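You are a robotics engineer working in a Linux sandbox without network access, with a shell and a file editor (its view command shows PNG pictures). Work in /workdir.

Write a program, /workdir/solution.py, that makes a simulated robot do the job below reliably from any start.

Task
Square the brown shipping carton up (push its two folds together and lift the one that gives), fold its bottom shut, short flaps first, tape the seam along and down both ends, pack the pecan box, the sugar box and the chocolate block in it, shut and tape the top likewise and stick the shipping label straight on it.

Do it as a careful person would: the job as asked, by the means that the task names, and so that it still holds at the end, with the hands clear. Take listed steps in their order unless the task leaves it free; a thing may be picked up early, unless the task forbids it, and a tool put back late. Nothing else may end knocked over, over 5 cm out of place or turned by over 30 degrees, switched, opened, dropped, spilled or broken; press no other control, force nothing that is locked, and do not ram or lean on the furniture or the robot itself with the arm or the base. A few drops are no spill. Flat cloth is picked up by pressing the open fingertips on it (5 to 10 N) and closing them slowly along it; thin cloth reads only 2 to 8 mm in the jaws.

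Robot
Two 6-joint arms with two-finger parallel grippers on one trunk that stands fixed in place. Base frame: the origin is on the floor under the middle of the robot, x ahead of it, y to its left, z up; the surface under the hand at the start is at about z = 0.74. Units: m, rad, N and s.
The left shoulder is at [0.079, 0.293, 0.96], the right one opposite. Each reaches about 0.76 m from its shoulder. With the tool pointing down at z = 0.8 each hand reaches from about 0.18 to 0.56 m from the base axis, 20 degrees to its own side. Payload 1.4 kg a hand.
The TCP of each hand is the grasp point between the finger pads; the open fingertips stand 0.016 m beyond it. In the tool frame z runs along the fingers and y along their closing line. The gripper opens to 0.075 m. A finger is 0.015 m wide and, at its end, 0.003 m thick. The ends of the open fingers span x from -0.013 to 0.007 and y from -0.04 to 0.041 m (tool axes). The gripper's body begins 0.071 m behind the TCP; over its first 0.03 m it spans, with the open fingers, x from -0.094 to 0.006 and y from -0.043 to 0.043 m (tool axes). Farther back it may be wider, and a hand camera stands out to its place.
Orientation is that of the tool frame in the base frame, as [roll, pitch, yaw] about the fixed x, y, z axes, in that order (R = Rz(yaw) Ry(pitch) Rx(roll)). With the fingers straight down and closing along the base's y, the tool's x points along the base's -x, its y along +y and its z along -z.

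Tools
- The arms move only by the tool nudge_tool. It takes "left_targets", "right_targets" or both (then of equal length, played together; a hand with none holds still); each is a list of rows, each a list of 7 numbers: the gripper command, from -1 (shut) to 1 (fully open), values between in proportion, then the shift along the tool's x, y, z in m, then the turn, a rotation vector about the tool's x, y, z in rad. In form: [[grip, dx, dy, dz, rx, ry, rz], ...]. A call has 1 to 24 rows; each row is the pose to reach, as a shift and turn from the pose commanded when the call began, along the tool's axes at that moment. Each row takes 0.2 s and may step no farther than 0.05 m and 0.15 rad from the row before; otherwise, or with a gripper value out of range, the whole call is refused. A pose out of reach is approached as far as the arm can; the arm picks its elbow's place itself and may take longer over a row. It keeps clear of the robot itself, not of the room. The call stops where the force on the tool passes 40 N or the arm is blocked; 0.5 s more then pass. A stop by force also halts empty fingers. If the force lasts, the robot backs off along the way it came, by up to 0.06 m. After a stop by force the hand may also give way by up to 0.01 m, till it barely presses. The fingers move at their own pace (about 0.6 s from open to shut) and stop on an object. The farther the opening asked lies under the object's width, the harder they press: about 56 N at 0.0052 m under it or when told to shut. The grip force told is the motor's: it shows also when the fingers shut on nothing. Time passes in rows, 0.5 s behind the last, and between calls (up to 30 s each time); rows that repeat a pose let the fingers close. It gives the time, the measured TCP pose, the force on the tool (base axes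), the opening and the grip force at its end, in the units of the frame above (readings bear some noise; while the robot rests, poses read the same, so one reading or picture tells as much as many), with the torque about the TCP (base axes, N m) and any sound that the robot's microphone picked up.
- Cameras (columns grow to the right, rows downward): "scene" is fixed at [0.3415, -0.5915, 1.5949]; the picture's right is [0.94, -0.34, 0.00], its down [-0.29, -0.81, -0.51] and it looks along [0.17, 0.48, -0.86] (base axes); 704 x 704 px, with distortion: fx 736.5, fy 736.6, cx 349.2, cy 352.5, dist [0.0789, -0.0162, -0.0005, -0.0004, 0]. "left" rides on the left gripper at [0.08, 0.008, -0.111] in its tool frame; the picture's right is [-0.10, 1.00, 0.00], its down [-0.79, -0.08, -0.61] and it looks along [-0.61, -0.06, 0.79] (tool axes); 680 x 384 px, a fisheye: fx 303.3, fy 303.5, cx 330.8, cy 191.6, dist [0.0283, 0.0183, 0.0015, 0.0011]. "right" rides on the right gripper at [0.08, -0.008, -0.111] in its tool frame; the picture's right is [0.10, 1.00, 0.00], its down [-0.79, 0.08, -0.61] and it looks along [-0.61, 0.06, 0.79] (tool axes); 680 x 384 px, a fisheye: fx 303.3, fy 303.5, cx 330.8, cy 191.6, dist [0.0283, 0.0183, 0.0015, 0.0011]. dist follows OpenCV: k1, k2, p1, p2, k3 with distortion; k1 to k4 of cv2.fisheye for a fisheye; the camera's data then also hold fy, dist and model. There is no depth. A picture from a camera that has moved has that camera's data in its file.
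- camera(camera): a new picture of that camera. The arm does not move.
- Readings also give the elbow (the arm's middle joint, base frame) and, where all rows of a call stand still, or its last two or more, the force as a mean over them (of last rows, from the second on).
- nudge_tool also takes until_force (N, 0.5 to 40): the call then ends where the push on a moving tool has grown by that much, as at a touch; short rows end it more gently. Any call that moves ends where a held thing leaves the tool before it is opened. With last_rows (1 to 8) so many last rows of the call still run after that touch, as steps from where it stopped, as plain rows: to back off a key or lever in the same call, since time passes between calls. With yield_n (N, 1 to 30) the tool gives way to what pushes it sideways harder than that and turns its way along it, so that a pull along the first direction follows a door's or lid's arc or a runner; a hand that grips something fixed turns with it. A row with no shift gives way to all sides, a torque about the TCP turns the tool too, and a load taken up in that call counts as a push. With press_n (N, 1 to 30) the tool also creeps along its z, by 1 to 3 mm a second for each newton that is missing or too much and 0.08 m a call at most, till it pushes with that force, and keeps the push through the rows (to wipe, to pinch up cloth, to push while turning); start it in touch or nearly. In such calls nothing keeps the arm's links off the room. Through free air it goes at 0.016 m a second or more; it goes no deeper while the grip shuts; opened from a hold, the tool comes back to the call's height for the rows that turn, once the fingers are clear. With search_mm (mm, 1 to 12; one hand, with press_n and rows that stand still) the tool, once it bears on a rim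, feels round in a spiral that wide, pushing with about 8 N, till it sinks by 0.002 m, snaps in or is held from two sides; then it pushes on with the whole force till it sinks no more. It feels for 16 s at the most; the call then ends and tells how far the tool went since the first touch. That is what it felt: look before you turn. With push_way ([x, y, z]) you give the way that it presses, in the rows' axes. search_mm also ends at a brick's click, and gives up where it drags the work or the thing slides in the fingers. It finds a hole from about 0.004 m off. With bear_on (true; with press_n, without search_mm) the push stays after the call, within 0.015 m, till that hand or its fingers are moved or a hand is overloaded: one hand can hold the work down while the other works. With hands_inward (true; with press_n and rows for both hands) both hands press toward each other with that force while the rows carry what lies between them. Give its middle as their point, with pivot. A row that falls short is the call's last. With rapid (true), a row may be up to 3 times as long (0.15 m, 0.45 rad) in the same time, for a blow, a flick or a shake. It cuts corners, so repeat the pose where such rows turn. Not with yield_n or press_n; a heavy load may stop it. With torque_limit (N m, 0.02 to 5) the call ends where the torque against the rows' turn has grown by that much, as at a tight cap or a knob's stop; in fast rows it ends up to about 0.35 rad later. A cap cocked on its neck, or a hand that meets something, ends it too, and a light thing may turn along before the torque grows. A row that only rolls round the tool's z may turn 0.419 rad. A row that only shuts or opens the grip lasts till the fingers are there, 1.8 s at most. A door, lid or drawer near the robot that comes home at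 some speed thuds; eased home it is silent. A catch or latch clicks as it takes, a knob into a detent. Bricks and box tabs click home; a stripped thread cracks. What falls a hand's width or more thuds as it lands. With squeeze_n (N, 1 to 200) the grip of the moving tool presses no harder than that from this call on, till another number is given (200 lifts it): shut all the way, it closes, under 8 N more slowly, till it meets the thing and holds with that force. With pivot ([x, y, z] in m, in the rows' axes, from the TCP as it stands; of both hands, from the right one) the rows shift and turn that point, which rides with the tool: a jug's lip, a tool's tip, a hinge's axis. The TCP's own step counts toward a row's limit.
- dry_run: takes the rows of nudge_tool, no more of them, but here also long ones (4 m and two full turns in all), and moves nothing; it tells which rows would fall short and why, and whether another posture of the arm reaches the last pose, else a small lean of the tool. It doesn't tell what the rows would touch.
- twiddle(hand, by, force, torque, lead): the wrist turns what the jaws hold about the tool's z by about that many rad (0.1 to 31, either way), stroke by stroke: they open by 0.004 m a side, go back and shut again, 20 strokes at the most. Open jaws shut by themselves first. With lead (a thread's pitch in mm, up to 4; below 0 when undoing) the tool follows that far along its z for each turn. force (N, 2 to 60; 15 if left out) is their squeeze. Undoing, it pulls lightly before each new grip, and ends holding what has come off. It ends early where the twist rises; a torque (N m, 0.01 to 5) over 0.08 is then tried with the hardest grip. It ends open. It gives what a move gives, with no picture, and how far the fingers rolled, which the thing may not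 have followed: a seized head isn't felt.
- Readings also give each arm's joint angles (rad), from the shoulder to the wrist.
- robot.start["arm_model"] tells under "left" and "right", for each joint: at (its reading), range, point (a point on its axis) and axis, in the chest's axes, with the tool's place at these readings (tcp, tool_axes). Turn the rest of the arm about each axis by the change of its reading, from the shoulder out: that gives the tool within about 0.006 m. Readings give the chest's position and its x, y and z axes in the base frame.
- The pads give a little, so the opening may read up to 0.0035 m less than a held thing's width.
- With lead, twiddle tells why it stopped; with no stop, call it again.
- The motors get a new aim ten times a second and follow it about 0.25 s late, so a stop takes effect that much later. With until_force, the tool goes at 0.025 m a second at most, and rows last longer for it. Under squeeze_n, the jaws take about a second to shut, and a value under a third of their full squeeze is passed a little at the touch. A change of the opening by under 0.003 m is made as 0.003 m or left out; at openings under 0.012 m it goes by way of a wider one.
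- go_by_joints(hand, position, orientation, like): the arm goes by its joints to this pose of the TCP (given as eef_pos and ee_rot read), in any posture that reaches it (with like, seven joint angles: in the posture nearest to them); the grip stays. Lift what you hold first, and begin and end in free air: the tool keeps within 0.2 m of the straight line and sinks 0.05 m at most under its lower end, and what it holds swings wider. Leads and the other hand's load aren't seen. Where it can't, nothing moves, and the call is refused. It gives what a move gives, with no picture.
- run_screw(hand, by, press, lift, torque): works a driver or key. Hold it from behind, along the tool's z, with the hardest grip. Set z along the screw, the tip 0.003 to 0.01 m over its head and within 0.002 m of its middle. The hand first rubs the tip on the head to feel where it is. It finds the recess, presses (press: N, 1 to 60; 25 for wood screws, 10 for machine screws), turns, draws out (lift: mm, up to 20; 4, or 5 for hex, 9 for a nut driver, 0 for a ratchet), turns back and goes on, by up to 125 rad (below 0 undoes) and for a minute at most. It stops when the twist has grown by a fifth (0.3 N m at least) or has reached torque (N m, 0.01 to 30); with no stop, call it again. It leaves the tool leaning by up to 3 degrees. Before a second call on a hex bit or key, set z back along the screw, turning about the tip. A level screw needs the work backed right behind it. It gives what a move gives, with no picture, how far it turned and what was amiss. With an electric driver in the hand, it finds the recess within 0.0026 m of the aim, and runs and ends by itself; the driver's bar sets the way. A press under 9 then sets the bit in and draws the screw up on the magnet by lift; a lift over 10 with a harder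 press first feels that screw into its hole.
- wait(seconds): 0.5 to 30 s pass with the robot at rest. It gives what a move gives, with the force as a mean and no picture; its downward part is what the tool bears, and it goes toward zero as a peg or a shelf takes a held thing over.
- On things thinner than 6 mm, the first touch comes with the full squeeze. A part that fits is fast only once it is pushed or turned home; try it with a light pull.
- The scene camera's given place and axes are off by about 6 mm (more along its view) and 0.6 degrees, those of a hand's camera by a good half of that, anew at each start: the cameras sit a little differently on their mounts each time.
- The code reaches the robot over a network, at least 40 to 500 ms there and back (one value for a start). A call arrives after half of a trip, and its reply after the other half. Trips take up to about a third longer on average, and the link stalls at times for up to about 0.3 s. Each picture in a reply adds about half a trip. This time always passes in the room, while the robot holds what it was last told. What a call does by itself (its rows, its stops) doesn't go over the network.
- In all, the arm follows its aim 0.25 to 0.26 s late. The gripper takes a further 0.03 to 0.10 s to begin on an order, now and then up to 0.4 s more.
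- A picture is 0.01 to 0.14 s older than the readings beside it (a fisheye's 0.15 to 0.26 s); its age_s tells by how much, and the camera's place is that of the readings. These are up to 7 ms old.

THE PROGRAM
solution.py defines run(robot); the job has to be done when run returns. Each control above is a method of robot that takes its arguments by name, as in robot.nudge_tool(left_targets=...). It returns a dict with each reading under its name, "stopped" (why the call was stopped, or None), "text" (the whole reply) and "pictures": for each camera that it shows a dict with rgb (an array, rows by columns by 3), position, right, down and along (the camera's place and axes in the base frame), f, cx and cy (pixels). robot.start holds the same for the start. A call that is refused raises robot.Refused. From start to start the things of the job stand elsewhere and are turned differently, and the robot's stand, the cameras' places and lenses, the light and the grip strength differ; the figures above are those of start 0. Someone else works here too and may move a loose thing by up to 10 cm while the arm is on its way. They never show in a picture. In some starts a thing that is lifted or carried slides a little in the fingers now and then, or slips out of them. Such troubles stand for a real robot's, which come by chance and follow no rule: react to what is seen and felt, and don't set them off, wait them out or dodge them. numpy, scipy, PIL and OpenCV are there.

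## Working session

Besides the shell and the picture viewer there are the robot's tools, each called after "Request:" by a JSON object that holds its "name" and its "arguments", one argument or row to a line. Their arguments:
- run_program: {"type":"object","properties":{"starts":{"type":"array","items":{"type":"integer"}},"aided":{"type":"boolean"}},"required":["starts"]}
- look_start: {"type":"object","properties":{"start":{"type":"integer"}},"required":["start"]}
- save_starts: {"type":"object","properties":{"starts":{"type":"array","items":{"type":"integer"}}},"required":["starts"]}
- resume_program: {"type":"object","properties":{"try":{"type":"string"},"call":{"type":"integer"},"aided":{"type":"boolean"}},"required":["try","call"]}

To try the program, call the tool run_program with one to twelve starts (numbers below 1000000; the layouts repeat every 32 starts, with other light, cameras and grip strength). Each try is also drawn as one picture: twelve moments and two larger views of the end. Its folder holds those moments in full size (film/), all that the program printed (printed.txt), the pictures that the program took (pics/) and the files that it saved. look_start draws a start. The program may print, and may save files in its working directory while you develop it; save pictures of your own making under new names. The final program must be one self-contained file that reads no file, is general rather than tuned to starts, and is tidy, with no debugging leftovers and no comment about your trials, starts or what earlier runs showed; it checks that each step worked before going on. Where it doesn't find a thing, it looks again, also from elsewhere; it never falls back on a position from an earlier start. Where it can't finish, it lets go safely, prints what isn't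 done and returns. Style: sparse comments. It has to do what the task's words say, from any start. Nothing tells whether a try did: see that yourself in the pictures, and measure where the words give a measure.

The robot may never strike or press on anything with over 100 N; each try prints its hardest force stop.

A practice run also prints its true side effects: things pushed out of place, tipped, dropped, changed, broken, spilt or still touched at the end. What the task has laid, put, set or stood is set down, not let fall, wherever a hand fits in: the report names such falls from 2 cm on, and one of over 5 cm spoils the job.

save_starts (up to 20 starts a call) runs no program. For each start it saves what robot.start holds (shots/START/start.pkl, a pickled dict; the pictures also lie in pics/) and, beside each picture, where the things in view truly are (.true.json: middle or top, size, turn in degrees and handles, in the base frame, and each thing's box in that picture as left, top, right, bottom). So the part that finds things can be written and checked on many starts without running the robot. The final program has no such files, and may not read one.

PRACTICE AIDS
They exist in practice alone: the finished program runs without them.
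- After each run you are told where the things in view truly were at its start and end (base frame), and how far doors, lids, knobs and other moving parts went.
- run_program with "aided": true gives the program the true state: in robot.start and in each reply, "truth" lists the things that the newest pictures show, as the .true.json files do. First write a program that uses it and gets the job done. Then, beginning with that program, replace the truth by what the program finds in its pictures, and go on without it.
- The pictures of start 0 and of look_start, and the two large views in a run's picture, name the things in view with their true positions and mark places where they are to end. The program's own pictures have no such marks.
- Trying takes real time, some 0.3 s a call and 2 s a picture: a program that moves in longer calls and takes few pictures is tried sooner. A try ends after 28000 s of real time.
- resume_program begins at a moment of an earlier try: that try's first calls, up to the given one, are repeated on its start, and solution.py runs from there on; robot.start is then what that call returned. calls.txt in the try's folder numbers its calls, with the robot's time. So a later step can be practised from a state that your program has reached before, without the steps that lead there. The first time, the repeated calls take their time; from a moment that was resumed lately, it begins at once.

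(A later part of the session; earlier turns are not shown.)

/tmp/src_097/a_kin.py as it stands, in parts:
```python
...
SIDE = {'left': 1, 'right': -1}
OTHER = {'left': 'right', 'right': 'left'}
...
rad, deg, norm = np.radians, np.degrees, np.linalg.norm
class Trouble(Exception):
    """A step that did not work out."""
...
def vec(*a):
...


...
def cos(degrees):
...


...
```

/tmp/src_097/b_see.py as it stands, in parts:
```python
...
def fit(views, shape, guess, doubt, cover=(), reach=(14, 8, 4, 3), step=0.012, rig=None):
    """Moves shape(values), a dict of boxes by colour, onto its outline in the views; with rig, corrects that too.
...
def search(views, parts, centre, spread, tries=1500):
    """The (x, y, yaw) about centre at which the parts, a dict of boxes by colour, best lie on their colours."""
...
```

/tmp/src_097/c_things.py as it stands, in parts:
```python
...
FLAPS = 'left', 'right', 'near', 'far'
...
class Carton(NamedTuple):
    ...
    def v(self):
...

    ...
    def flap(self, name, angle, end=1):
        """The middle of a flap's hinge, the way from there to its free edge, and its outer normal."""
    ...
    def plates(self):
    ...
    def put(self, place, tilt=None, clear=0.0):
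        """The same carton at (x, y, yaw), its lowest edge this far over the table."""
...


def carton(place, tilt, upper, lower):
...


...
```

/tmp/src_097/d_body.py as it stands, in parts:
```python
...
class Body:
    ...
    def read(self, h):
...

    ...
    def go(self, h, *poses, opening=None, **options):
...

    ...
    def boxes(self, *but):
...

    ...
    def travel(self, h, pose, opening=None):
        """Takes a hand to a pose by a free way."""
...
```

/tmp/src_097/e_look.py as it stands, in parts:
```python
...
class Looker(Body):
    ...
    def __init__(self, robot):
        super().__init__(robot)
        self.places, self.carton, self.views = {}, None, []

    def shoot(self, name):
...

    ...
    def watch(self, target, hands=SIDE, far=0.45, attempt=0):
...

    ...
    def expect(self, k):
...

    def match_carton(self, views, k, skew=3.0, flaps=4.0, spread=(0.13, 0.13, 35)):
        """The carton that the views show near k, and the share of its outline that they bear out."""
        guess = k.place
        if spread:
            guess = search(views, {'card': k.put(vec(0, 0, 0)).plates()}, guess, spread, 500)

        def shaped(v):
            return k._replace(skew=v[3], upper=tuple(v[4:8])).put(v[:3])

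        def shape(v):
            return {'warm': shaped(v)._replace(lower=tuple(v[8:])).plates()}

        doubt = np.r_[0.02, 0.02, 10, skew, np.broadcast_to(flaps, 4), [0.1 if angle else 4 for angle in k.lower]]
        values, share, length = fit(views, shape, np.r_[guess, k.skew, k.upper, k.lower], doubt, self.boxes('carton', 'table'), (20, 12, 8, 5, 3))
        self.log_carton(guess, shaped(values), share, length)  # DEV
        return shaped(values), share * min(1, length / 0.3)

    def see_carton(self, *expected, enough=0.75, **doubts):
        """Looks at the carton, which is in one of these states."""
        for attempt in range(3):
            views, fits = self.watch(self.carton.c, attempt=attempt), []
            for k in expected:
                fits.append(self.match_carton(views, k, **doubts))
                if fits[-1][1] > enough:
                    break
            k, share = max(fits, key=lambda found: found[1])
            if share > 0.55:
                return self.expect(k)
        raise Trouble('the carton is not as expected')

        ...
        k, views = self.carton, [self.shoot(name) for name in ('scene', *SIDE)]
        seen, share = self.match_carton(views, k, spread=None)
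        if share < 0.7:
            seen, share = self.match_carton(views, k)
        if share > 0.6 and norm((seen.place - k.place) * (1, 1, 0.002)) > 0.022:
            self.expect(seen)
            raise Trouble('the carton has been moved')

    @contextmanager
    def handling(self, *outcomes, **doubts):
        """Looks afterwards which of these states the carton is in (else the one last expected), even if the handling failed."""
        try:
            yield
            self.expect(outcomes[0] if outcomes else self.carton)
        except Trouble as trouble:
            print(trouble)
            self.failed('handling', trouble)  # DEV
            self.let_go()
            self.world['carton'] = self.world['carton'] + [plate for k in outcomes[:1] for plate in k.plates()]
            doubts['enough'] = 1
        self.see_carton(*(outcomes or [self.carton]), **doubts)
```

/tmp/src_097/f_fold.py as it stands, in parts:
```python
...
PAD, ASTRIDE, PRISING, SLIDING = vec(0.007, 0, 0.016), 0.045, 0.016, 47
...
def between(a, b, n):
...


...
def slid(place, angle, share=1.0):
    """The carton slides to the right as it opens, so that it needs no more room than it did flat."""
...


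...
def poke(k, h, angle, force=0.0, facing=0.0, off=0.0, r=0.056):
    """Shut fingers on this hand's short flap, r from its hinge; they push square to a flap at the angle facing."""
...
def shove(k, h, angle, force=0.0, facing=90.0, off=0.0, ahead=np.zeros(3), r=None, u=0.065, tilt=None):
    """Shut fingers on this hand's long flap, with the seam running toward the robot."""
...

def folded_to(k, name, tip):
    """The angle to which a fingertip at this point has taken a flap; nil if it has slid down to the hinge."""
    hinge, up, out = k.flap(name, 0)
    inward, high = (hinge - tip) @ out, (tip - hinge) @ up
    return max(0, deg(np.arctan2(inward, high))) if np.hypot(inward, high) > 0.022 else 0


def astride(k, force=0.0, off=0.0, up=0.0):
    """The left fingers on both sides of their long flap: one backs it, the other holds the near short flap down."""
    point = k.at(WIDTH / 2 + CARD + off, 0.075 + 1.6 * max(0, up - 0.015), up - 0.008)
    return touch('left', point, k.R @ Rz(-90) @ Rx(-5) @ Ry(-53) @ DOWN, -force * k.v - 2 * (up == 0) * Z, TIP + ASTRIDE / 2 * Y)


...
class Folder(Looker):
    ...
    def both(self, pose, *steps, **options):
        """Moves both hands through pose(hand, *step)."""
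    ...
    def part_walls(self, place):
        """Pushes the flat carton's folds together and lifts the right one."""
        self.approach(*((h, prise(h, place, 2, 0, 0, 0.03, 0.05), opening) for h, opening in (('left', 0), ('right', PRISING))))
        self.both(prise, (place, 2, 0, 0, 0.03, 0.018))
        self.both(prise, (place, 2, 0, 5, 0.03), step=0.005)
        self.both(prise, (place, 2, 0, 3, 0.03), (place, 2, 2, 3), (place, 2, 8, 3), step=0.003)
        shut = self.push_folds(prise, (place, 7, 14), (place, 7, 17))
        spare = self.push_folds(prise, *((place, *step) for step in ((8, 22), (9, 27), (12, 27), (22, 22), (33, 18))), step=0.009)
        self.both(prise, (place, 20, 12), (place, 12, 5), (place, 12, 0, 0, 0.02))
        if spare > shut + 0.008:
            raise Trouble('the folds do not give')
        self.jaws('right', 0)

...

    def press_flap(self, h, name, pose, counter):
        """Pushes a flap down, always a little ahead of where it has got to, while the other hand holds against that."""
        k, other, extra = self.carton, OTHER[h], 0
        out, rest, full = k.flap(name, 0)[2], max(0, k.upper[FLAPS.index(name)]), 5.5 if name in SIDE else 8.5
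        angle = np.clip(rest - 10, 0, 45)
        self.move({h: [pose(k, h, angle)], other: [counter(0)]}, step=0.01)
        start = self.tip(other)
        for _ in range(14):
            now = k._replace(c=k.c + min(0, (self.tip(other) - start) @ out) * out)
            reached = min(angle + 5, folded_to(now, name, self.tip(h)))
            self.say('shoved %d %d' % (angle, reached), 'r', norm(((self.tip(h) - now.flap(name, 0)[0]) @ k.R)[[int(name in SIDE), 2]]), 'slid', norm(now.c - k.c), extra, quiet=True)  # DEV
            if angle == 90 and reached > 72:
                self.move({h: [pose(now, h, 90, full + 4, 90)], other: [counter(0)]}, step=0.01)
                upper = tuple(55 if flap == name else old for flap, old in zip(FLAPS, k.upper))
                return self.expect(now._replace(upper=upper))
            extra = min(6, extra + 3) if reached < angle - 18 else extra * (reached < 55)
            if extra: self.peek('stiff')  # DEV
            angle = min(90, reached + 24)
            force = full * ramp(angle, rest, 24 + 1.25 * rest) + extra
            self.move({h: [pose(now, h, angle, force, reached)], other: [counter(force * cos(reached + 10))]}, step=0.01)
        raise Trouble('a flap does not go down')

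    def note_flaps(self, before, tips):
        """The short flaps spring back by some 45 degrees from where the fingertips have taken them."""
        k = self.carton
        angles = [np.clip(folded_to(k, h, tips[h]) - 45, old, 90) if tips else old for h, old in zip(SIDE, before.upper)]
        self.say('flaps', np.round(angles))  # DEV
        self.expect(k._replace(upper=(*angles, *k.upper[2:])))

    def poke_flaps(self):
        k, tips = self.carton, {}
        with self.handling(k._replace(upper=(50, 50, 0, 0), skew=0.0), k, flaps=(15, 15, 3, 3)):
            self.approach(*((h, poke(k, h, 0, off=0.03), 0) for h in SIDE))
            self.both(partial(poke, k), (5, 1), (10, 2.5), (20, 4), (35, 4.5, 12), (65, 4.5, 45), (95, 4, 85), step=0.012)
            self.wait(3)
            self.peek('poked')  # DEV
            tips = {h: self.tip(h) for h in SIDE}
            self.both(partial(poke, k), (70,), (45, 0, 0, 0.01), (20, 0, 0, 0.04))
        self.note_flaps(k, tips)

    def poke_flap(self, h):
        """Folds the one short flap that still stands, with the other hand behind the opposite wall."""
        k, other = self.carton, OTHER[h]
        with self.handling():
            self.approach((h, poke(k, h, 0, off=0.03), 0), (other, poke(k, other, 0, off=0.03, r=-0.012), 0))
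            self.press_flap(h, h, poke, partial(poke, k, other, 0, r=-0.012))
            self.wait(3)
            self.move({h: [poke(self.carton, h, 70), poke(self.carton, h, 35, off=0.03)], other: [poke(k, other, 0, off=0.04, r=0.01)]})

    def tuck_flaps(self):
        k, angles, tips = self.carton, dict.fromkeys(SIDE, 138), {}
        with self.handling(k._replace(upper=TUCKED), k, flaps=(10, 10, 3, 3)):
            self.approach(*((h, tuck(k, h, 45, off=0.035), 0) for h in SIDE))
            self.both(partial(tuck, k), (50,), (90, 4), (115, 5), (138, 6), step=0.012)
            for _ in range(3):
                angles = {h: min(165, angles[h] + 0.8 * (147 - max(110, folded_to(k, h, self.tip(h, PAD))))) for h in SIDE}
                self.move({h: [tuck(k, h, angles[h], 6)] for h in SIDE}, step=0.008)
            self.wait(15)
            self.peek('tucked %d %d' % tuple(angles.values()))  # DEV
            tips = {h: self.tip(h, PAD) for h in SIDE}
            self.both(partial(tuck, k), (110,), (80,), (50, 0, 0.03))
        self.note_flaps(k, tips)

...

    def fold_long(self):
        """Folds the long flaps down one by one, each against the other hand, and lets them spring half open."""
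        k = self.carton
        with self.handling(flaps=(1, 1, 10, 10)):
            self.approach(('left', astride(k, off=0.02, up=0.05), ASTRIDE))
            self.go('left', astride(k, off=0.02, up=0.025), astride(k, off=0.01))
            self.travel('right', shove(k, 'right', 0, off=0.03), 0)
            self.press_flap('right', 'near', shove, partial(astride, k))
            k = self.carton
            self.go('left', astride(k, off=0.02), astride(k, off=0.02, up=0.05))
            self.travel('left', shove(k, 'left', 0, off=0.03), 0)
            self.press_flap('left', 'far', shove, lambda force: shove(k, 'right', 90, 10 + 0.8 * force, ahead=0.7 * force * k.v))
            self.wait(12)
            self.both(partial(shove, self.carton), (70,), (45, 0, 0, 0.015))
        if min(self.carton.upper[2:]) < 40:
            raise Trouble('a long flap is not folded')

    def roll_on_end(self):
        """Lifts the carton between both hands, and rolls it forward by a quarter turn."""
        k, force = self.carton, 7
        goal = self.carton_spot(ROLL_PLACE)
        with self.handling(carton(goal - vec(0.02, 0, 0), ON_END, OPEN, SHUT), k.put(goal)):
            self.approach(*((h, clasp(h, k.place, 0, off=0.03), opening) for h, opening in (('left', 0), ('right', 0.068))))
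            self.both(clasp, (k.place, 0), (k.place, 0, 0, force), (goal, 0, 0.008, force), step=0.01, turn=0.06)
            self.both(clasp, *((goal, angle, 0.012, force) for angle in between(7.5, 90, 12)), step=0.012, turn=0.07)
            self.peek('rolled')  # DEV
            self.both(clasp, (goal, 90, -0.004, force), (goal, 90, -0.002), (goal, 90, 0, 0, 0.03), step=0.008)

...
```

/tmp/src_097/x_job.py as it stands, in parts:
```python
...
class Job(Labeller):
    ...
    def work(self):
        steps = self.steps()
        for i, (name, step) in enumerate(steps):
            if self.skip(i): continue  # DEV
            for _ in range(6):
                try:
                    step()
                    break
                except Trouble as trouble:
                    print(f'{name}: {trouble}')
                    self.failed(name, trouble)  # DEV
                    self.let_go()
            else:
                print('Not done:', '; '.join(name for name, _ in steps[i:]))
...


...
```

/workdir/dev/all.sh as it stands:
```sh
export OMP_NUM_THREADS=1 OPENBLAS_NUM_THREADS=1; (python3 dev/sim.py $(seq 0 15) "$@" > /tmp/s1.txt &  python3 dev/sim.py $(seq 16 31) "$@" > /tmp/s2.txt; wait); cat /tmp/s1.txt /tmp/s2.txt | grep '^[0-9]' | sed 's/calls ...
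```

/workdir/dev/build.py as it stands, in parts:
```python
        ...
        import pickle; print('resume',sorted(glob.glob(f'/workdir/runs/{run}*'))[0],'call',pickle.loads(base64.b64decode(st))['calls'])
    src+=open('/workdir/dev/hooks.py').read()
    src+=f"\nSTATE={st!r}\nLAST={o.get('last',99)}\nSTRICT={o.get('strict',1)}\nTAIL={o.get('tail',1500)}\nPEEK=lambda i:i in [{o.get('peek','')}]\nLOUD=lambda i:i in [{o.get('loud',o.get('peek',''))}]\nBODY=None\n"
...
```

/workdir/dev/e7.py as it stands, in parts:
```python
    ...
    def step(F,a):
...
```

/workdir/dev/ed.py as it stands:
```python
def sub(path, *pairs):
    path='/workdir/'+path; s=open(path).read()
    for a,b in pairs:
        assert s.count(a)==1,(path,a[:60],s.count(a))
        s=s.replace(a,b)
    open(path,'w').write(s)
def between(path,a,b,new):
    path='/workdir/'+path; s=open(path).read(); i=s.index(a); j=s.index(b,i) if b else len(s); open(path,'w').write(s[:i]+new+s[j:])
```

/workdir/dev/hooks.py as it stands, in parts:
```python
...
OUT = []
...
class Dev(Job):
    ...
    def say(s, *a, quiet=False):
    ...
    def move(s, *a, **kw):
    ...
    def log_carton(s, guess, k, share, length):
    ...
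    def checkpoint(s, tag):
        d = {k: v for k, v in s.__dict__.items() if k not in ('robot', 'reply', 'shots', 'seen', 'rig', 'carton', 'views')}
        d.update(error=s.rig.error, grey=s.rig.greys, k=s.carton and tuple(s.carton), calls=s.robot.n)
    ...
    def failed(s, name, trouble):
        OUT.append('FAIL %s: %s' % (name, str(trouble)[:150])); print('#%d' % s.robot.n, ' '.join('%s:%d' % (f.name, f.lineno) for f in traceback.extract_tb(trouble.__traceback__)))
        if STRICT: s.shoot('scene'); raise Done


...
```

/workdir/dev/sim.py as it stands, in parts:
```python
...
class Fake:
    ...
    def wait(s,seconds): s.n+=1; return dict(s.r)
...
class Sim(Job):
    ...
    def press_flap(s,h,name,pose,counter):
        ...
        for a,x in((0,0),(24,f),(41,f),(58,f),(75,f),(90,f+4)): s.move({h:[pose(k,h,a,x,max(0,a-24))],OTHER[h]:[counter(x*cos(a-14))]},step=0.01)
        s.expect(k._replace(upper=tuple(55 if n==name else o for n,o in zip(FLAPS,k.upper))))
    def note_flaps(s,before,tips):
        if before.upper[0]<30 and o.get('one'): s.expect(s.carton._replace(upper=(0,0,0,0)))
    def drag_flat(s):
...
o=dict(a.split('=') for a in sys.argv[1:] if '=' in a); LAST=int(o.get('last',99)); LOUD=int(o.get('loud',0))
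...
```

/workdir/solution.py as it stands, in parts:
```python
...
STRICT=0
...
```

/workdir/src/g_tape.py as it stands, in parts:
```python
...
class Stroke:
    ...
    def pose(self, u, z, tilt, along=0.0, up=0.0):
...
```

```bash
cd /workdir; cat > /tmp/e1.py <<'EOF'
exec(open('dev/ed.py').read())
between('src/e_look.py', "    def match_carton(self", "    def see_carton(self", '''    def match_carton(self, views, k, skew=3.0, flaps=4.0):
        """The carton that the views show at or near k, and the share of its outline that they bear out."""
        def shaped(v):
            return k._replace(skew=v[3], upper=tuple(v[4:8])).put(v[:3])

        def shape(v):
            return {'warm': shaped(v)._replace(lower=tuple(v[8:])).plates()}

        def fitted(guess):
            doubt = np.r_[0.02, 0.02, 10, skew, np.broadcast_to(flaps, 4), [0.1 if angle else 4 for angle in k.lower]]
            values, share, length = fit(views, shape, np.r_[guess, k.skew, k.upper, k.lower], doubt, self.boxes('carton', 'table'), (20, 12, 8, 5, 3))
            self.log_carton(guess, shaped(values), share, length)  # DEV
            return shaped(values), share * min(1, length / 0.3)

        fits = [fitted(k.place)]
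        if fits[0][1] < 0.78:
            fits.append(fitted(search(views, {'card': k.put(vec(0, 0, 0)).plates()}, k.place, (0.13, 0.13, 35), 500)))
        return max(fits, key=lambda found: found[1])

''')
between('src/e_look.py', "    def see_carton(self", "    @contextmanager", '''    def see_carton(self, *expected, enough=0.78, **doubts):
        """Looks at the carton, which is in one of these states."""
        self.look_again = partial(self.see_carton, *expected, enough=1, **doubts)
        for attempt in range(3):
            views, fits = self.watch(self.carton.c, attempt=attempt), []
            for k in expected:
                fits.append(self.match_carton(views, k, **doubts))
                if fits[-1][1] > enough:
                    break
            k, share = max(fits, key=lambda found: found[1])
            if share > 0.55:
                self.look_again = None
                return self.expect(k)
        raise Trouble('the carton is not as expected')

    def approach(self, *stops):
        """Takes hands to the carton, each to (hand, pose, opening), and makes sure that it has not been moved meanwhile."""
        for stop in stops:
            self.travel(*stop)
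        seen, share = self.match_carton([self.shoot(name) for name in ('scene', *SIDE)], self.carton)
        if share < 0.4:
            raise Trouble('the carton is not where it was')
        if share > 0.6 and norm((seen.place - self.carton.place) * (1, 1, 0.002)) > 0.022:
            self.expect(seen)
            raise Trouble('the carton has been moved')

''')
sub('src/e_look.py',
("self.places, self.carton, self.views = {}, None, []", "self.places, self.carton, self.views, self.look_again = {}, None, [], None"),
("which of these states the carton is in (else the one last expected), even", "which of these states the carton is in, even"),
("self.expect(outcomes[0] if outcomes else self.carton)", "self.expect(outcomes[0])"),
("self.world['carton'] + [plate for k in outcomes[:1] for plate in k.plates()]", "self.world['carton'] + outcomes[0].plates()"),
("self.see_carton(*(outcomes or [self.carton]), **doubts)", "self.see_carton(*outcomes, **doubts)"))
sub('src/x_job.py', ("""            for _ in range(6):
                try:
                    step()
""", """            for self.attempt in range(8):
                try:
                    if self.look_again:
                        self.look_again()
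                    step()
"""))
between('src/f_fold.py', "def folded_to(k, name, tip):", "def astride(", '''def on_flap(k, name, tip):
    """The angle to which a fingertip at this point has taken a flap, and how far it is from the hinge."""
    hinge, up, out = k.flap(name, 0)
    inward, high = (hinge - tip) @ out, (tip - hinge) @ up
    return deg(np.arctan2(inward, high)), np.hypot(inward, high)


''')
between('src/f_fold.py', "    def press_flap(self", "    def poke_flaps(self", '''    def press_flap(self, h, name, pose, counter):
        """Pushes a flap down with the force that it asks for, while the other hand holds against that; gives the carton as it has slid."""
        k, other, out = self.carton, OTHER[h], self.carton.flap(name, 0)[2]
        angle, force = 4, 2
        self.move({h: [pose(k, h, 0), pose(k, h, angle, force, 0)], other: [counter(0), counter(force)]}, step=0.01)
        start = self.tip(other)
        for _ in range(18):
            now = k._replace(c=k.c + ((self.tip(other) - start) @ out) * out)
            reached, r = on_flap(now, name, self.tip(h))
            self.say('shoved %d %d' % (angle, reached), 'r', r, 'slid', (now.c - k.c) @ out, '%.1f' % force, quiet=True)  # DEV
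            if not 0.022 < r < 0.085 or reached > 110:
                raise Trouble('the fingertip has slid off the flap')
            if angle == 90 and reached > 72:
                self.move({h: [pose(now, h, 90, min(force + 4, 13), 90)], other: [counter(0)]}, step=0.01)
                return now
            force = np.clip(force + 0.2 * (angle - 4 - reached), 0, 14)
            angle, facing = min(90, reached + 19), reached + 11 + np.clip((r - 0.056) / 0.002, -8, 8)
            self.move({h: [pose(now, h, angle, force, facing)], other: [counter((force + 1) * cos(facing))]}, step=0.01)
        raise Trouble('a flap does not go down')

    def note_flaps(self, before, tips):
        """The short flaps spring back by some 45 degrees from where the fingertips have taken them."""
        k, angles = self.carton, dict(zip(SIDE, before.upper))
        for h, tip in tips.items():
            reached, r = on_flap(k, h, tip)
            angles[h] = np.clip(reached - 45 if r > 0.022 else 0, angles[h], 90)
        self.say('flaps', np.round(list(angles.values())))  # DEV
        self.expect(k._replace(upper=(*angles.values(), *k.upper[2:])))

''')
between('src/f_fold.py', "    def poke_flap(self, h):", "    def tuck_flaps(self", '''    def poke_flap(self, h):
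        """Folds the one short flap that still stands, with the other hand behind the opposite wall."""
        k, other, tips = self.carton, OTHER[h], {}
        with self.handling(k._replace(upper=tuple(50 if name == h else angle for name, angle in zip(FLAPS, k.upper))), k, flaps=(15, 15, 3, 3)):
            self.approach((h, poke(k, h, 0, off=0.03), 0), (other, poke(k, other, 0, off=0.03, r=-0.012), 0))
            now = self.press_flap(h, h, poke, partial(poke, k, other, 0, r=-0.012))
            self.wait(3)
            tips = {h: self.tip(h)}
            self.move({h: [poke(now, h, 70), poke(now, h, 35, off=0.03)], other: [poke(now, other, 0, off=0.04, r=0.01)]})
        self.note_flaps(k, tips)

''')
between('src/f_fold.py', "    def fold_long(self):", "    def roll_on_end(self", '''    def fold_long(self):
        """Folds the long flaps down one by one, each against the other hand, and lets them spring half open."""
        k = self.carton
        with self.handling(*(k._replace(upper=(90, 90, *angles)) for angles in ((55, 55), (55, 0), (0, 0), (0, 55))), flaps=(1, 1, 10, 10)):
            self.approach(('left', astride(k, off=0.02, up=0.05), ASTRIDE))
            self.go('left', astride(k, off=0.02, up=0.025), astride(k, off=0.01))
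            self.travel('right', shove(k, 'right', 0, off=0.03), 0)
            k = self.press_flap('right', 'near', shove, partial(astride, k))
            self.expect(k._replace(upper=(90, 90, 55, k.upper[3])))
            self.go('left', astride(k, off=0.02), astride(k, off=0.02, up=0.05))
            self.travel('left', shove(k, 'left', 0, off=0.03), 0)
            k = self.press_flap('left', 'far', shove, lambda force: shove(k, 'right', 90, 10 + 0.8 * force, ahead=0.7 * force * k.v))
            self.wait(12)
            self.both(partial(shove, k), (70,), (45, 0, 0, 0.015))
        if min(self.carton.upper[2:]) < 40:
            raise Trouble('a long flap is not folded')

''')
sub('src/f_fold.py', ("folded_to(k, h, self.tip(h, PAD))", "on_flap(k, h, self.tip(h, PAD))[0]"),
("""        self.both(prise, (place, 2, 0, 5, 0.03), step=0.005)
        self.both(prise, (place, 2, 0, 3, 0.03), (place, 2, 2, 3), (place, 2, 8, 3), step=0.003)
""", """        self.both(prise, (place, 2, 0, 5, 0.03), step=0.005)
        down = (2, 3, 1.2)[self.attempt % 3]
        self.both(prise, (place, 2, 0, down, 0.03), step=0.003)
        self.both(prise, (place, 2, 2, down), (place, 2, 8, 3), step=0.003)
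"""))
sub('dev/sim.py', ("""        s.expect(k._replace(upper=tuple(55 if n==name else o for n,o in zip(FLAPS,k.upper))))
""", "        return k\n"), ("if before.upper[0]<30 and o.get('one'): s.expect", "if before.upper[0]<30 and len(tips)==2 and o.get('one'): s.expect"))
sub('dev/hooks.py', ("'carton', 'views')}", "'carton', 'views', 'look_again')}"))
EOF
python3 /tmp/e1.py; grep -n "spread\|folded_to" src/*.py; python3 dev/build.py peek=4,10 loud=99 strict=0 tail=500;  python3 dev/sim.py 3 one=1 | cut -c1-400; python3 dev/sim.py 0 | cut -c1-400; sed -n 100,135p src/h_pack.py
```

```text
src/b_see.py:243:def search(views, parts, centre, spread, tries=1500):
src/b_see.py:269:    poses = vec(*centre) + rng.uniform(-1, 1, (tries, 3)) * spread
src/b_see.py:270:    shake = np.minimum(spread, vec(0.02, 0.02, 25))
src/b_see.py:275:        poses, shake = np.clip(poses, np.subtract(centre, spread), np.add(centre, spread)), shake * 0.65
3 calls 435 rows 2894 pics 166 16s 
0 calls 388 rows 2652 pics 142 17s 
        self.note(name, place)
        self.withdraw(h, 0.06, GOODS[name][1] + 0.018)

    def pack(self, name):
        h, lost = STOWAGE[name].hand, None
        for attempt in range(9):
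            self.swivel(self.carton_spot(TUCK_PLACE))
            try:
                if self.in_carton(self.find(name, [h])):
                    break
            except Trouble:
                if lost is None or not self.in_carton(lost, 0.04):
                    raise
                break
            try:
                if self.pick(name, attempt):
                    self.approach((h, stow(self.carton, name, 0.21, 2)))
                    self.lower(name)
                    self.rise(name)
                    break
            except Trouble as trouble:
                print(trouble)
                self.failed('pack', trouble)  # DEV
                lost = self.pose(h)[0]
                if self.in_carton(lost):
                    self.rise(name)
                with suppress(Slipped):
                    if len(self.load[h]):
                        self.put_back(name)
                self.jaws(h, 0.06)
                self.see_carton(self.carton)
        else:
            raise Trouble(f'the {name} cannot be picked up')
        self.world.pop(name, None)
        self.see_carton(self.carton)
```

```bash
cd /workdir; python3 - <<'EOF'
exec(open('dev/ed.py').read())
sub('dev/hooks.py', ("        if STRICT: s.shoot('scene'); raise Done", "        if STRICT and s.stage > 1 and sum(l.startswith('FAIL') and 'carton up' not in l for l in OUT[OUT.index('[2]') if '[2]' in OUT else 0:]) >= STRICT: s.shoot('scene'); raise Done"))
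EOF
cat dev/build.py | head -20; python3 dev/build.py peek=4,10 loud=99 strict=7 tail=500; grep -n "^STRICT\|STRICT *=" solution.py | cut -c1-200
```

```text
"""build.py final | [last=N] [peek=1,2] [loud=1,2] [strict=0] [from=RUN:ck] [body=file] [tail=N]"""
import sys,glob,base64
src=''.join(open(f).read() for f in sorted(glob.glob('/workdir/src/[a-x]_*.py')))
if sys.argv[1:]==['final']:
    src=''.join(l for l in src.splitlines(True) if not l.rstrip().endswith('# DEV'))
else:
    o=dict(a.split('=') for a in sys.argv[1:]); st=''
    if 'from' in o:
        run,ck=o['from'].split(':'); st=base64.b64encode(open(sorted(glob.glob(f'/workdir/runs/{run}*'))[0]+f'/ck_{ck}.pkl','rb').read()).decode()
        import pickle; print('resume',sorted(glob.glob(f'/workdir/runs/{run}*'))[0],'call',pickle.loads(base64.b64decode(st))['calls'])
    src+=open('/workdir/dev/hooks.py').read()
    src+=f"\nSTATE={st!r}\nLAST={o.get('last',99)}\nSTRICT={o.get('strict',1)}\nTAIL={o.get('tail',1500)}\nPEEK=lambda i:i in [{o.get('peek','')}]\nLOUD=lambda i:i in [{o.get('loud',o.get('peek',''))}]\nBODY=None\n"
    if 'body' in o: src+=open(f"/workdir/dev/{o['body']}.py").read()
compile(src,'s','exec'); open('/workdir/solution.py','w').write(src)
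2277:STRICT=7
```

Request:
{"name": "run_program", "arguments": {
  "starts": [8,12,13,16,17,20,21,23,24,25,26,27],
  "aided": true
}}

```text
start 8: the program ran to its end; ended at 1147 s after 637 calls; force stops 0; side effects: none; picture: runs/098_start8/film.png
truly, at the start (base frame, m): brown shipping carton middle [0.495, 0.065, 0.742], turned -64.0 degrees; pecan box middle [0.423, 0.44, 0.762], turned -96.0 degrees; brown shipping carton inside top [0.45, 0.044, 0.823], turned -64.0 degrees; sugar box middle [0.407, -0.242, 0.762], turned -80.0 degrees; chocolate block middle [0.458, 0.279, 0.753], turned -103.0 degrees; shipping label middle [0.637, 0.336, 0.815], turned -81.0 degrees; brown shipping carton left bottom flap middle [0.398, 0.052, 0.748], turned to 0.0 degrees (shut 90.0, open 0.0); brown shipping carton front bottom flap middle [0.408, 0.023, 0.742], turned to 0.0 degrees (shut 90.0, open 0.0); brown shipping carton left wall middle [0.482, 0.092, 0.748], turned to 2.0 degrees (shut 90.0, open 0.0); brown shipping carton back bottom flap middle [0.477, -0.121, 0.751], turned to 0.0 degrees (shut 90.0, open 0.0); brown shipping carton right bottom flap middle [0.493, -0.146, 0.745], turned to -0.0 degrees (shut 90.0, open 0.0); brown shipping carton left top flap middle [0.565, 0.132, 0.748], turned to 0.0 degrees (shut 90.0, open 0.0); brown shipping carton front top flap middle [0.582, 0.106, 0.742], turned to 0.0 degrees (shut 90.0, open 0.0); brown shipping carton back wall middle [0.564, -0.079, 0.751], turned to 178.0 degrees (shut 90.0, open 0.0); brown shipping carton right wall middle [0.577, -0.107, 0.745], turned to 2.0 degrees (shut 90.0, open 0.0); label feeder middle [0.662, 0.34, 0.777], turned -81.0 degrees
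truly, at the end (base frame, m): brown shipping carton middle [0.413, -0.079, 0.797], turned 153.0 degrees; shipping label middle [0.43, -0.039, 0.855], turned -117.0 degrees; red tape gun middle [0.592, -0.277, 0.769], turned 5.0 degrees; brown shipping carton right top flap middle [0.385, 0.029, 0.849], turned to 89.8 degrees (shut 90.0, open 0.0); brown shipping carton right wall middle [0.348, 0.046, 0.797], turned to 87.6 degrees (shut 90.0, open 0.0); brown shipping carton back top flap middle [0.464, 0.033, 0.853], turned to 90.0 degrees (shut 90.0, open 0.0); brown shipping carton back wall middle [0.482, 0.069, 0.797], turned to 92.4 degrees (shut 90.0, open 0.0); brown shipping carton front top flap middle [0.432, -0.043, 0.853], turned to 90.1 degrees (shut 90.0, open 0.0); brown shipping carton left top flap middle [0.51, -0.039, 0.848], turned to 91.2 degrees (shut 90.0, open 0.0); brown shipping carton left wall middle [0.547, -0.056, 0.797], turned to 87.6 degrees (shut 90.0, open 0.0); label feeder middle [0.662, 0.34, 0.777], turned -81.0 degrees
truly, parts that move: brown shipping carton left bottom flap turns from 90 (shut) to 0 (open) degrees: 0 at the start, 0 to 143.1 on the way, 89.7 at the end; brown shipping carton front bottom flap turns from 90 (shut) to 0 (open) degrees: 0 at the start, -0.7 to 90.5 on the way, 90 at the end; brown shipping carton left wall turns from 90 (shut) to 0 (open) degrees: 2 at the start, 2 to 135 on the way, 87.6 at the end; brown shipping carton back bottom flap turns from 90 (shut) to 0 (open) degrees: 0 at the start, -18.5 to 90.3 on the way, 90 at the end; brown shipping carton right bottom flap turns from 90 (shut) to 0 (open) degrees: -0 at the start, -0 to 150.5 on the way, 89.7 at the end; brown shipping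 carton left top flap turns from 90 (shut) to 0 (open) degrees: 0 at the start, -1.7 to 150.3 on the way, 91.2 at the end; brown shipping carton front top flap turns from 90 (shut) to 0 (open) degrees: 0 at the start, -2.1 to 90.3 on the way, 90.1 at the end; brown shipping carton back wall turns from 90 (shut) to 0 (open) degrees: 178 at the start, 45 to 178 on the way, 92.4 at the end
[ 0  0 -1] f[0 0 2]
#623 saw tape gu (544 -308 58) e(1 6 1) 0.90 2.2
#625 saw tape gu (544 -307 58) e(1 7 1) 0.79 0.9
#629 gripped tape gun 0.0218 l(328 203 984) F[ 0  0 -1] f[0 0 0] r(524 -372 756) F[ 0  0 -1] f[1 0 2]
#637 saw tape gu (594 -276 5) e(2 1 0) 0.80 2.1
                                                                                                                                                                                                                                                                                                                                                                                                                                                                                                                                                                                                                                                                                                                                                                                                                                                                                                                                                                                                                                                                                                                                                                                                                                                                                                                                                                                                                                                                                                                                                                                                                                                                                                                                                                                                              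                                                                                                                                                                                                                                                                                                                                                                                                                    
[0]
[1]
[2]
[3]
[4]
[5]
[6]
[7]
[8]
[9]
[10]
[11]
[12]
calls 637 time 1146 real 2756

start 12: the program ran to its end; ended at 978 s after 615 calls; force stops 0; side effects: none; picture: runs/098_start12/film.png
truly, at the start (base frame, m): brown shipping carton middle [0.485, 0.027, 0.742], turned -103.0 degrees; pecan box middle [0.489, 0.34, 0.762], turned -67.0 degrees; brown shipping carton inside top [0.437, 0.039, 0.823], turned -103.0 degrees; sugar box middle [0.389, -0.291, 0.762], turned -112.0 degrees; chocolate block middle [0.384, 0.326, 0.753], turned 99.0 degrees; shipping label middle [0.629, 0.371, 0.815], turned -121.0 degrees; brown shipping carton right bottom flap middle [0.352, -0.137, 0.745], turned to -0.0 degrees (shut 90.0, open 0.0); brown shipping carton back bottom flap middle [0.355, -0.107, 0.751], turned to 0.0 degrees (shut 90.0, open 0.0); brown shipping carton back wall middle [0.449, -0.128, 0.751], turned to 178.0 degrees (shut 90.0, open 0.0); red tape gun middle [0.615, -0.309, 0.769], turned 7.0 degrees; brown shipping carton back top flap middle [0.543, -0.15, 0.751], turned to 0.0 degrees (shut 90.0, open 0.0)
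truly, at the end (base frame, m): brown shipping carton middle [0.419, -0.075, 0.797], turned 154.0 degrees; shipping label middle [0.438, -0.037, 0.855], turned -117.0 degrees; brown shipping carton right top flap middle [0.391, 0.029, 0.849], turned to 89.8 degrees (shut 90.0, open 0.0); red tape gun middle [0.616, -0.306, 0.769], turned 7.0 degrees; brown shipping carton right wall middle [0.355, 0.047, 0.797], turned to 90.5 degrees (shut 90.0, open 0.0); brown shipping carton back top flap middle [0.474, 0.035, 0.853], turned to 90.0 degrees (shut 90.0, open 0.0); brown shipping carton back wall middle [0.492, 0.071, 0.797], turned to 89.5 degrees (shut 90.0, open 0.0); brown shipping carton front top flap middle [0.437, -0.039, 0.853], turned to 90.1 degrees (shut 90.0, open 0.0); brown shipping carton left top flap middle [0.52, -0.033, 0.849], turned to 89.8 degrees (shut 90.0, open 0.0); brown shipping carton front bottom flap middle [0.437, -0.039, 0.742], turned to 90.0 degrees (shut 90.0, open 0.0); brown shipping carton left wall middle [0.556, -0.051, 0.797], turned to 90.5 degrees (shut 90.0, open 0.0); label feeder middle [0.652, 0.358, 0.777], turned -121.0 degrees
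truly, parts that move: brown shipping carton right bottom flap turns from 90 (shut) to 0 (open) degrees: -0 at the start, -0 to 145.5 on the way, 89.7 at the end; brown shipping carton back bottom flap turns from 90 (shut) to 0 (open) degrees: 0 at the start, -19.1 to 90.3 on the way, 90 at the end; brown shipping carton back wall turns from 90 (shut) to 0 (open) degrees: 178 at the start, 45 to 178 on the way, 89.5 at the end; brown shipping carton back top flap turns from 90 (shut) to 0 (open) degrees: 0 at the start, -1.4 to 90.3 on the way, 90 at the end; brown shipping carton left bottom flap turns from 90 (shut) to 0 (open) degrees: 0 at the start, 0 to 151.5 on the way, 89.7 at the end; brown shipping carton front bottom flap turns from 90 (shut) to 0 (open) degrees: 0 at the start, -1.5 to 90.3 on the way, 90 at the end; brown shipping carton left wall turns from 90 (shut) to 0 (open) degrees: 2 at the start, 2 to 135 on the way, 90.5 at the end; brown shipping carton left top flap turns from 90 (shut) to 0 (open) degrees: 0 at the start, -1.5 to 134 on the way, 89.8 at the end
ime 956 real 2488
#600 saw tape gu (571 -309 61) e(-3 7 1) 0.87 2.5
#603 saw tape gu (571 -310 61) e(-3 6 1) 0.79 0.9
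#607 gripped tape gun 0.0218 l(331 207 983) F[0 0 1] f[1 1 0] r(555 -377 756) F[ 0  0 -1] f[ 4 -1  1]
#615 saw tape gu (614 -306 7) e(-2 0 0) 0.85 2.7
                                                                                                                                                                                                                                                                                                                                                                                                                                                                                                                                                                                                                                                                                                                                                                                                                                                                                                                                                                                                                                                                                                                                                                                                                                                                                                                                                                                                                                                                                                                                                                                                                                                                                                                                                                                                                                                                                                                                                                                                                                                                                                                                                                                                                                  
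[0]
[1]
[2]
[3]
[4]
[5]
[6]
[7]
[8]
[9]
[10]
[11]
[12]
calls 615 time 977 real 2526

start 13: the program ran to its end; ended at 1228 s after 631 calls; force stops 0; side effects: none; picture: runs/098_start13/film.png
truly, at the start (base frame, m): brown shipping carton middle [0.442, -0.057, 0.742], turned -105.0 degrees; pecan box middle [0.477, 0.201, 0.762], turned -85.0 degrees; brown shipping carton inside top [0.394, -0.044, 0.823], turned -105.0 degrees; sugar box middle [0.389, -0.401, 0.762], turned -75.0 degrees; chocolate block middle [0.381, 0.245, 0.753], turned 59.0 degrees; shipping label middle [0.593, 0.225, 0.815], turned -60.0 degrees; brown shipping carton back bottom flap middle [0.308, -0.186, 0.751], turned to 0.0 degrees (shut 90.0, open 0.0); brown shipping carton back wall middle [0.401, -0.211, 0.751], turned to 178.0 degrees (shut 90.0, open 0.0); brown shipping carton back top flap middle [0.494, -0.236, 0.751], turned to 0.0 degrees (shut 90.0, open 0.0); brown shipping carton front bottom flap middle [0.349, -0.032, 0.742], turned to 0.0 degrees (shut 90.0, open 0.0); brown shipping carton left bottom flap middle [0.361, -0.004, 0.748], turned to 0.0 degrees (shut 90.0, open 0.0); brown shipping carton left wall middle [0.45, -0.028, 0.748], turned to 2.0 degrees (shut 90.0, open 0.0); brown shipping carton front top flap middle [0.535, -0.082, 0.742], turned to 0.0 degrees (shut 90.0, open 0.0); brown shipping carton left top flap middle [0.539, -0.052, 0.748], turned to 0.0 degrees (shut 90.0, open 0.0); label feeder middle [0.615, 0.238, 0.777], turned -60.0 degrees; leaflet middle [0.756, -0.083, 0.873], turned -99.0 degrees
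truly, at the end (base frame, m): brown shipping carton middle [0.404, -0.09, 0.797], turned 155.0 degrees; shipping label middle [0.423, -0.046, 0.855], turned -117.0 degrees; red tape gun middle [0.607, -0.431, 0.769], turned -14.0 degrees; brown shipping carton right top flap middle [0.373, 0.017, 0.849], turned to 89.8 degrees (shut 90.0, open 0.0); brown shipping carton right wall middle [0.335, 0.033, 0.797], turned to 87.6 degrees (shut 90.0, open 0.0); brown shipping carton back top flap middle [0.451, 0.024, 0.853], turned to 90.0 degrees (shut 90.0, open 0.0); brown shipping carton back wall middle [0.468, 0.061, 0.797], turned to 92.4 degrees (shut 90.0, open 0.0); brown shipping carton front top flap middle [0.422, -0.053, 0.853], turned to 90.1 degrees (shut 90.0, open 0.0); brown shipping carton back bottom flap middle [0.451, 0.024, 0.742], turned to 90.0 degrees (shut 90.0, open 0.0); brown shipping carton left top flap middle [0.5, -0.047, 0.849], turned to 89.8 degrees (shut 90.0, open 0.0); label feeder middle [0.615, 0.238, 0.777], turned -60.0 degrees; brown shipping carton front bottom flap middle [0.422, -0.053, 0.742], turned to 90.0 degrees (shut 90.0, open 0.0); brown shipping carton left wall middle [0.537, -0.063, 0.797], turned to 87.6 degrees (shut 90.0, open 0.0)
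truly, parts that move: brown shipping carton back bottom flap turns from 90 (shut) to 0 (open) degrees: 0 at the start, -19.3 to 90.3 on the way, 90 at the end; brown shipping carton back wall turns from 90 (shut) to 0 (open) degrees: 178 at the start, 45 to 178 on the way, 92.4 at the end; brown shipping carton back top flap turns from 90 (shut) to 0 (open) degrees: 0 at the start, 0 to 90.3 on the way, 90 at the end; brown shipping carton front bottom flap turns from 90 (shut) to 0 (open) degrees: 0 at the start, -0.7 to 90.3 on the way, 90 at the end; brown shipping carton left bottom flap turns from 90 (shut) to 0 (open) degrees: 0 at the start, 0 to 148 on the way, 89.7 at the end; brown shipping carton left wall turns from 90 (shut) to 0 (open) degrees: 2 at the start, 2 to 135 on the way, 87.6 at the end; brown shipping carton front top flap turns from 90 (shut) to 0 (open) degrees: 0 at the start, -1.7 to 90.3 on the way, 90.1 at the end; brown shipping carton left top flap turns from 90 (shut) to 0 (open) degrees: 0 at the start, -1.4 to 146.6 on the way, 89.8 at the end
 -1] f[-1  0  0]
#616 saw tape gu (540 -453 41) e(6 5 0) 0.74 1.8
#618 saw tape gu (538 -453 42) e(4 5 1) 0.78 0.9
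#623 gripped tape gun 0.0219 l(328 205 983) F[0 0 0] f[ 0 -1  0] r(500 -509 754) F[ 0  0 -1] f[0 0 2]
#631 saw tape gu (609 -436 -14) e(2 -5 0) 0.77 2.2
                                                                                                                                                                                                                                                                                                                                                                                                                                                                                                                                                                                                                                                                                                                                                                                                                                                                                                                                                                                                                                                                                                                                                                                                                                                                                                                                                                                                                                                                                                                                                                                                                                                                                                                                                                                                                                                                                                                                                                                                                                                                                                                                                                                                                                  
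[0]
[1]
[2]
[3]
[4]
[5]
[6]
[7]
[8]
[9]
[10]
[11]
[12]
calls 631 time 1226 real 2874

start 16: the program ran to its end; ended at 1008 s after 649 calls; force stops 0; side effects: none; picture: runs/098_start16/film.png
truly, at the start (base frame, m): pecan box middle [0.513, 0.363, 0.762], turned 93.0 degrees; brown shipping carton inside top [0.475, 0.1, 0.823], turned -90.0 degrees; sugar box middle [0.415, -0.25, 0.762], turned -92.0 degrees; chocolate block middle [0.426, 0.354, 0.753], turned 83.0 degrees; shipping label middle [0.618, 0.31, 0.815], turned -90.0 degrees; brown shipping carton back bottom flap middle [0.429, -0.06, 0.751], turned to 0.0 degrees (shut 90.0, open 0.0); brown shipping carton right bottom flap middle [0.433, -0.09, 0.745], turned to -0.0 degrees (shut 90.0, open 0.0); brown shipping carton left bottom flap middle [0.433, 0.13, 0.748], turned to 0.0 degrees (shut 90.0, open 0.0); brown shipping carton front bottom flap middle [0.429, 0.1, 0.742], turned to 0.0 degrees (shut 90.0, open 0.0); brown shipping carton back wall middle [0.525, -0.06, 0.751], turned to 178.0 degrees (shut 90.0, open 0.0); brown shipping carton left wall middle [0.525, 0.13, 0.748], turned to 2.0 degrees (shut 90.0, open 0.0); brown shipping carton right wall middle [0.525, -0.09, 0.745], turned to 2.0 degrees (shut 90.0, open 0.0); label feeder middle [0.644, 0.31, 0.777], turned -90.0 degrees; brown shipping carton left top flap middle [0.617, 0.13, 0.748], turned to 0.0 degrees (shut 90.0, open 0.0); brown shipping carton back top flap middle [0.621, -0.06, 0.751], turned to 0.0 degrees (shut 90.0, open 0.0); brown shipping carton right top flap middle [0.617, -0.09, 0.745], turned to -0.0 degrees (shut 90.0, open 0.0)
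truly, at the end (base frame, m): brown shipping carton middle [0.408, -0.085, 0.797], turned 151.0 degrees; shipping label middle [0.426, -0.046, 0.855], turned -120.0 degrees; brown shipping carton right top flap middle [0.384, 0.024, 0.849], turned to 89.8 degrees (shut 90.0, open 0.0); red tape gun middle [0.589, -0.317, 0.769], turned 10.0 degrees; brown shipping carton right wall middle [0.348, 0.043, 0.797], turned to 87.6 degrees (shut 90.0, open 0.0); brown shipping carton back top flap middle [0.463, 0.026, 0.853], turned to 90.0 degrees (shut 90.0, open 0.0); brown shipping carton back wall middle [0.483, 0.061, 0.797], turned to 92.4 degrees (shut 90.0, open 0.0); brown shipping carton front top flap middle [0.428, -0.049, 0.853], turned to 90.1 degrees (shut 90.0, open 0.0); brown shipping carton left top flap middle [0.507, -0.048, 0.849], turned to 89.9 degrees (shut 90.0, open 0.0); brown shipping carton left wall middle [0.543, -0.066, 0.797], turned to 87.6 degrees (shut 90.0, open 0.0); label feeder middle [0.644, 0.31, 0.777], turned -90.0 degrees
truly, parts that move: brown shipping carton back bottom flap turns from 90 (shut) to 0 (open) degrees: 0 at the start, -17.8 to 90.3 on the way, 90 at the end; brown shipping carton right bottom flap turns from 90 (shut) to 0 (open) degrees: -0 at the start, -0 to 148 on the way, 89.7 at the end; brown shipping carton left bottom flap turns from 90 (shut) to 0 (open) degrees: 0 at the start, 0 to 151.3 on the way, 89.7 at the end; brown shipping carton front bottom flap turns from 90 (shut) to 0 (open) degrees: 0 at the start, -1.5 to 90.3 on the way, 90 at the end; brown shipping carton back wall turns from 90 (shut) to 0 (open) degrees: 178 at the start, 45.5 to 178 on the way, 92.4 at the end; brown shipping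 carton left wall turns from 90 (shut) to 0 (open) degrees: 2 at the start, 2 to 134.5 on the way, 87.6 at the end; brown shipping carton right wall turns from 90 (shut) to 0 (open) degrees: 2 at the start, 2 to 134.5 on the way, 87.6 at the end; brown shipping carton left top flap turns from 90 (shut) to 0 (open) degrees: 0 at the start, -1.3 to 146.8 on the way, 89.9 at the end
 -1] f[1 0 0]
#635 saw tape gu (552 -329 50) e(8 16 1) 0.88 2.0
#637 saw tape gu (554 -325 51) e(10 20 2) 0.79 0.9
#641 gripped tape gun 0.0217 l(328 203 983) F[0 0 0] f[0 0 0] r(525 -390 756) F[ 0  0 -2] f[-1  0  1]
#649 saw tape gu (599 -302 12) e(10 15 2) 0.81 1.7
                                                                                                                                                                                                                                                                                                                                                                                                                                                                                                                                                                                                                                                                                                                                                                                                                                                                                                                                                                                                                                                                                                                                                                                                                                                                                                                                                                                                                                                                                                                                                                                                                                                                                                                                                                                                                     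                                                                                                                                                                                                                                                                                                                                                                                                             
[0]
[1]
[2]
[3]
[4]
[5]
[6]
[7]
[8]
[9]
[10]
[11]
[12]
calls 649 time 1008 real 2555

start 17: the program ran to its end; ended at 1074 s after 659 calls; force stops 0; side effects: none; picture: runs/098_start17/film.png
truly, at the start (base frame, m): brown shipping carton middle [0.48, -0.054, 0.742], turned -100.0 degrees; pecan box middle [0.491, 0.196, 0.762], turned -67.0 degrees; brown shipping carton inside top [0.431, -0.046, 0.823], turned -100.0 degrees; sugar box middle [0.366, -0.37, 0.762], turned -79.0 degrees; chocolate block middle [0.354, 0.227, 0.753], turned 33.0 degrees; shipping label middle [0.62, 0.229, 0.815], turned -95.0 degrees; brown shipping carton back bottom flap middle [0.358, -0.195, 0.751], turned to 0.0 degrees (shut 90.0, open 0.0); brown shipping carton front bottom flap middle [0.385, -0.038, 0.742], turned to 0.0 degrees (shut 90.0, open 0.0); brown shipping carton left bottom flap middle [0.394, -0.009, 0.748], turned to 0.0 degrees (shut 90.0, open 0.0); brown shipping carton back wall middle [0.453, -0.212, 0.751], turned to 178.0 degrees (shut 90.0, open 0.0); brown shipping carton left wall middle [0.485, -0.024, 0.748], turned to 2.0 degrees (shut 90.0, open 0.0); brown shipping carton back top flap middle [0.548, -0.228, 0.751], turned to 0.0 degrees (shut 90.0, open 0.0); brown shipping carton front top flap middle [0.575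, -0.07, 0.742], turned to 0.0 degrees (shut 90.0, open 0.0); brown shipping carton left top flap middle [0.576, -0.04, 0.748], turned to 0.0 degrees (shut 90.0, open 0.0); label feeder middle [0.646, 0.227, 0.777], turned -95.0 degrees; red tape gun middle [0.574, -0.389, 0.769], turned 0.0 degrees
truly, at the end (base frame, m): brown shipping carton middle [0.412, -0.068, 0.797], turned 154.0 degrees; shipping label middle [0.427, -0.028, 0.855], turned -116.0 degrees; red tape gun middle [0.568, -0.389, 0.769], turned 2.0 degrees; brown shipping carton right wall middle [0.344, 0.056, 0.797], turned to 87.6 degrees (shut 90.0, open 0.0); brown shipping carton back top flap middle [0.46, 0.045, 0.853], turned to 90.0 degrees (shut 90.0, open 0.0); brown shipping carton back wall middle [0.478, 0.082, 0.797], turned to 92.4 degrees (shut 90.0, open 0.0); brown shipping carton front top flap middle [0.43, -0.032, 0.853], turned to 90.1 degrees (shut 90.0, open 0.0); brown shipping carton left top flap middle [0.508, -0.026, 0.848], turned to 91.2 degrees (shut 90.0, open 0.0); label feeder middle [0.646, 0.227, 0.777], turned -95.0 degrees; brown shipping carton left wall middle [0.545, -0.042, 0.797], turned to 87.6 degrees (shut 90.0, open 0.0)
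truly, parts that move: brown shipping carton back bottom flap turns from 90 (shut) to 0 (open) degrees: 0 at the start, -15.5 to 90.3 on the way, 90 at the end; brown shipping carton front bottom flap turns from 90 (shut) to 0 (open) degrees: 0 at the start, -0.5 to 90.4 on the way, 90 at the end; brown shipping carton left bottom flap turns from 90 (shut) to 0 (open) degrees: 0 at the start, 0 to 152.4 on the way, 89.7 at the end; brown shipping carton back wall turns from 90 (shut) to 0 (open) degrees: 178 at the start, 45 to 178 on the way, 92.4 at the end; brown shipping carton left wall turns from 90 (shut) to 0 (open) degrees: 2 at the start, 2 to 135 on the way, 87.6 at the end; brown shipping carton back top flap turns from 90 (shut) to 0 (open) degrees: 0 at the start, 0 to 90.3 on the way, 90 at the end; brown shipping carton front top flap turns from 90 (shut) to 0 (open) degrees: 0 at the start, -1.4 to 90.3 on the way, 90.1 at the end; brown shipping carton left top flap turns from 90 (shut) to 0 (open) degrees: 0 at the start, -1.3 to 150.3 on the way, 91.2 at the end
[0 1 2]
#645 saw tape gu (522 -417 37) e(-2 -9 -1) 0.82 2.6
#647 saw tape gu (522 -415 37) e(-2 -7 -1) 0.79 0.9
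#651 gripped tape gun 0.0219 l(326 203 984) F[0 0 0] f[-1 -1 -1] r(481 -469 757) F[ 0  0 -1] f[ 0 -1  2]
#659 saw tape gu (569 -402 1) e(1 -13 -1) 0.83 2.7
                                                                                                                                                                                                                                                                                                                                                                                                                                                                                                                                                                                                                                                                                                                                                                                                                                                                                                                                                                                                                                                                                                                                                                                                                                                                                                                                                                                                                                                                                                                                                                                                                                                                                                                                                                                                                                                                                                                                                                                                                                                                                                                                                                              
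[0]
[1]
FAIL square the carton up: the carton is not square
[2]
[3]
[4]
[5]
[6]
[7]
[8]
[9]
[10]
[11]
[12]
calls 659 time 1074 real 2678

start 20: the program ran to its end; ended at 1059 s after 665 calls; force stops 0; side effects: none; picture: runs/098_start20/film.png
truly, at the start (base frame, m): brown shipping carton middle [0.447, 0.063, 0.742], turned -79.0 degrees; pecan box middle [0.419, 0.355, 0.762], turned -71.0 degrees; brown shipping carton inside top [0.398, 0.054, 0.823], turned -79.0 degrees; sugar box middle [0.3, -0.252, 0.762], turned 114.0 degrees; chocolate block middle [0.293, 0.263, 0.753], turned -1.0 degrees; shipping label middle [0.549, 0.333, 0.815], turned -123.0 degrees; brown shipping carton back bottom flap middle [0.382, -0.112, 0.751], turned to 0.0 degrees (shut 90.0, open 0.0); brown shipping carton front bottom flap middle [0.352, 0.045, 0.742], turned to 0.0 degrees (shut 90.0, open 0.0); brown shipping carton left bottom flap middle [0.351, 0.075, 0.748], turned to 0.0 degrees (shut 90.0, open 0.0); brown shipping carton left wall middle [0.442, 0.093, 0.748], turned to 2.0 degrees (shut 90.0, open 0.0); brown shipping carton back wall middle [0.477, -0.094, 0.751], turned to 178.0 degrees (shut 90.0, open 0.0); label feeder middle [0.571, 0.319, 0.777], turned -123.0 degrees; brown shipping carton left top flap middle [0.532, 0.11, 0.748], turned to 0.0 degrees (shut 90.0, open 0.0); brown shipping carton front top flap middle [0.542, 0.081, 0.742], turned to 0.0 degrees (shut 90.0, open 0.0); brown shipping carton back top flap middle [0.571, -0.076, 0.751], turned to 0.0 degrees (shut 90.0, open 0.0); red tape gun middle [0.522, -0.305, 0.769], turned -4.0 degrees
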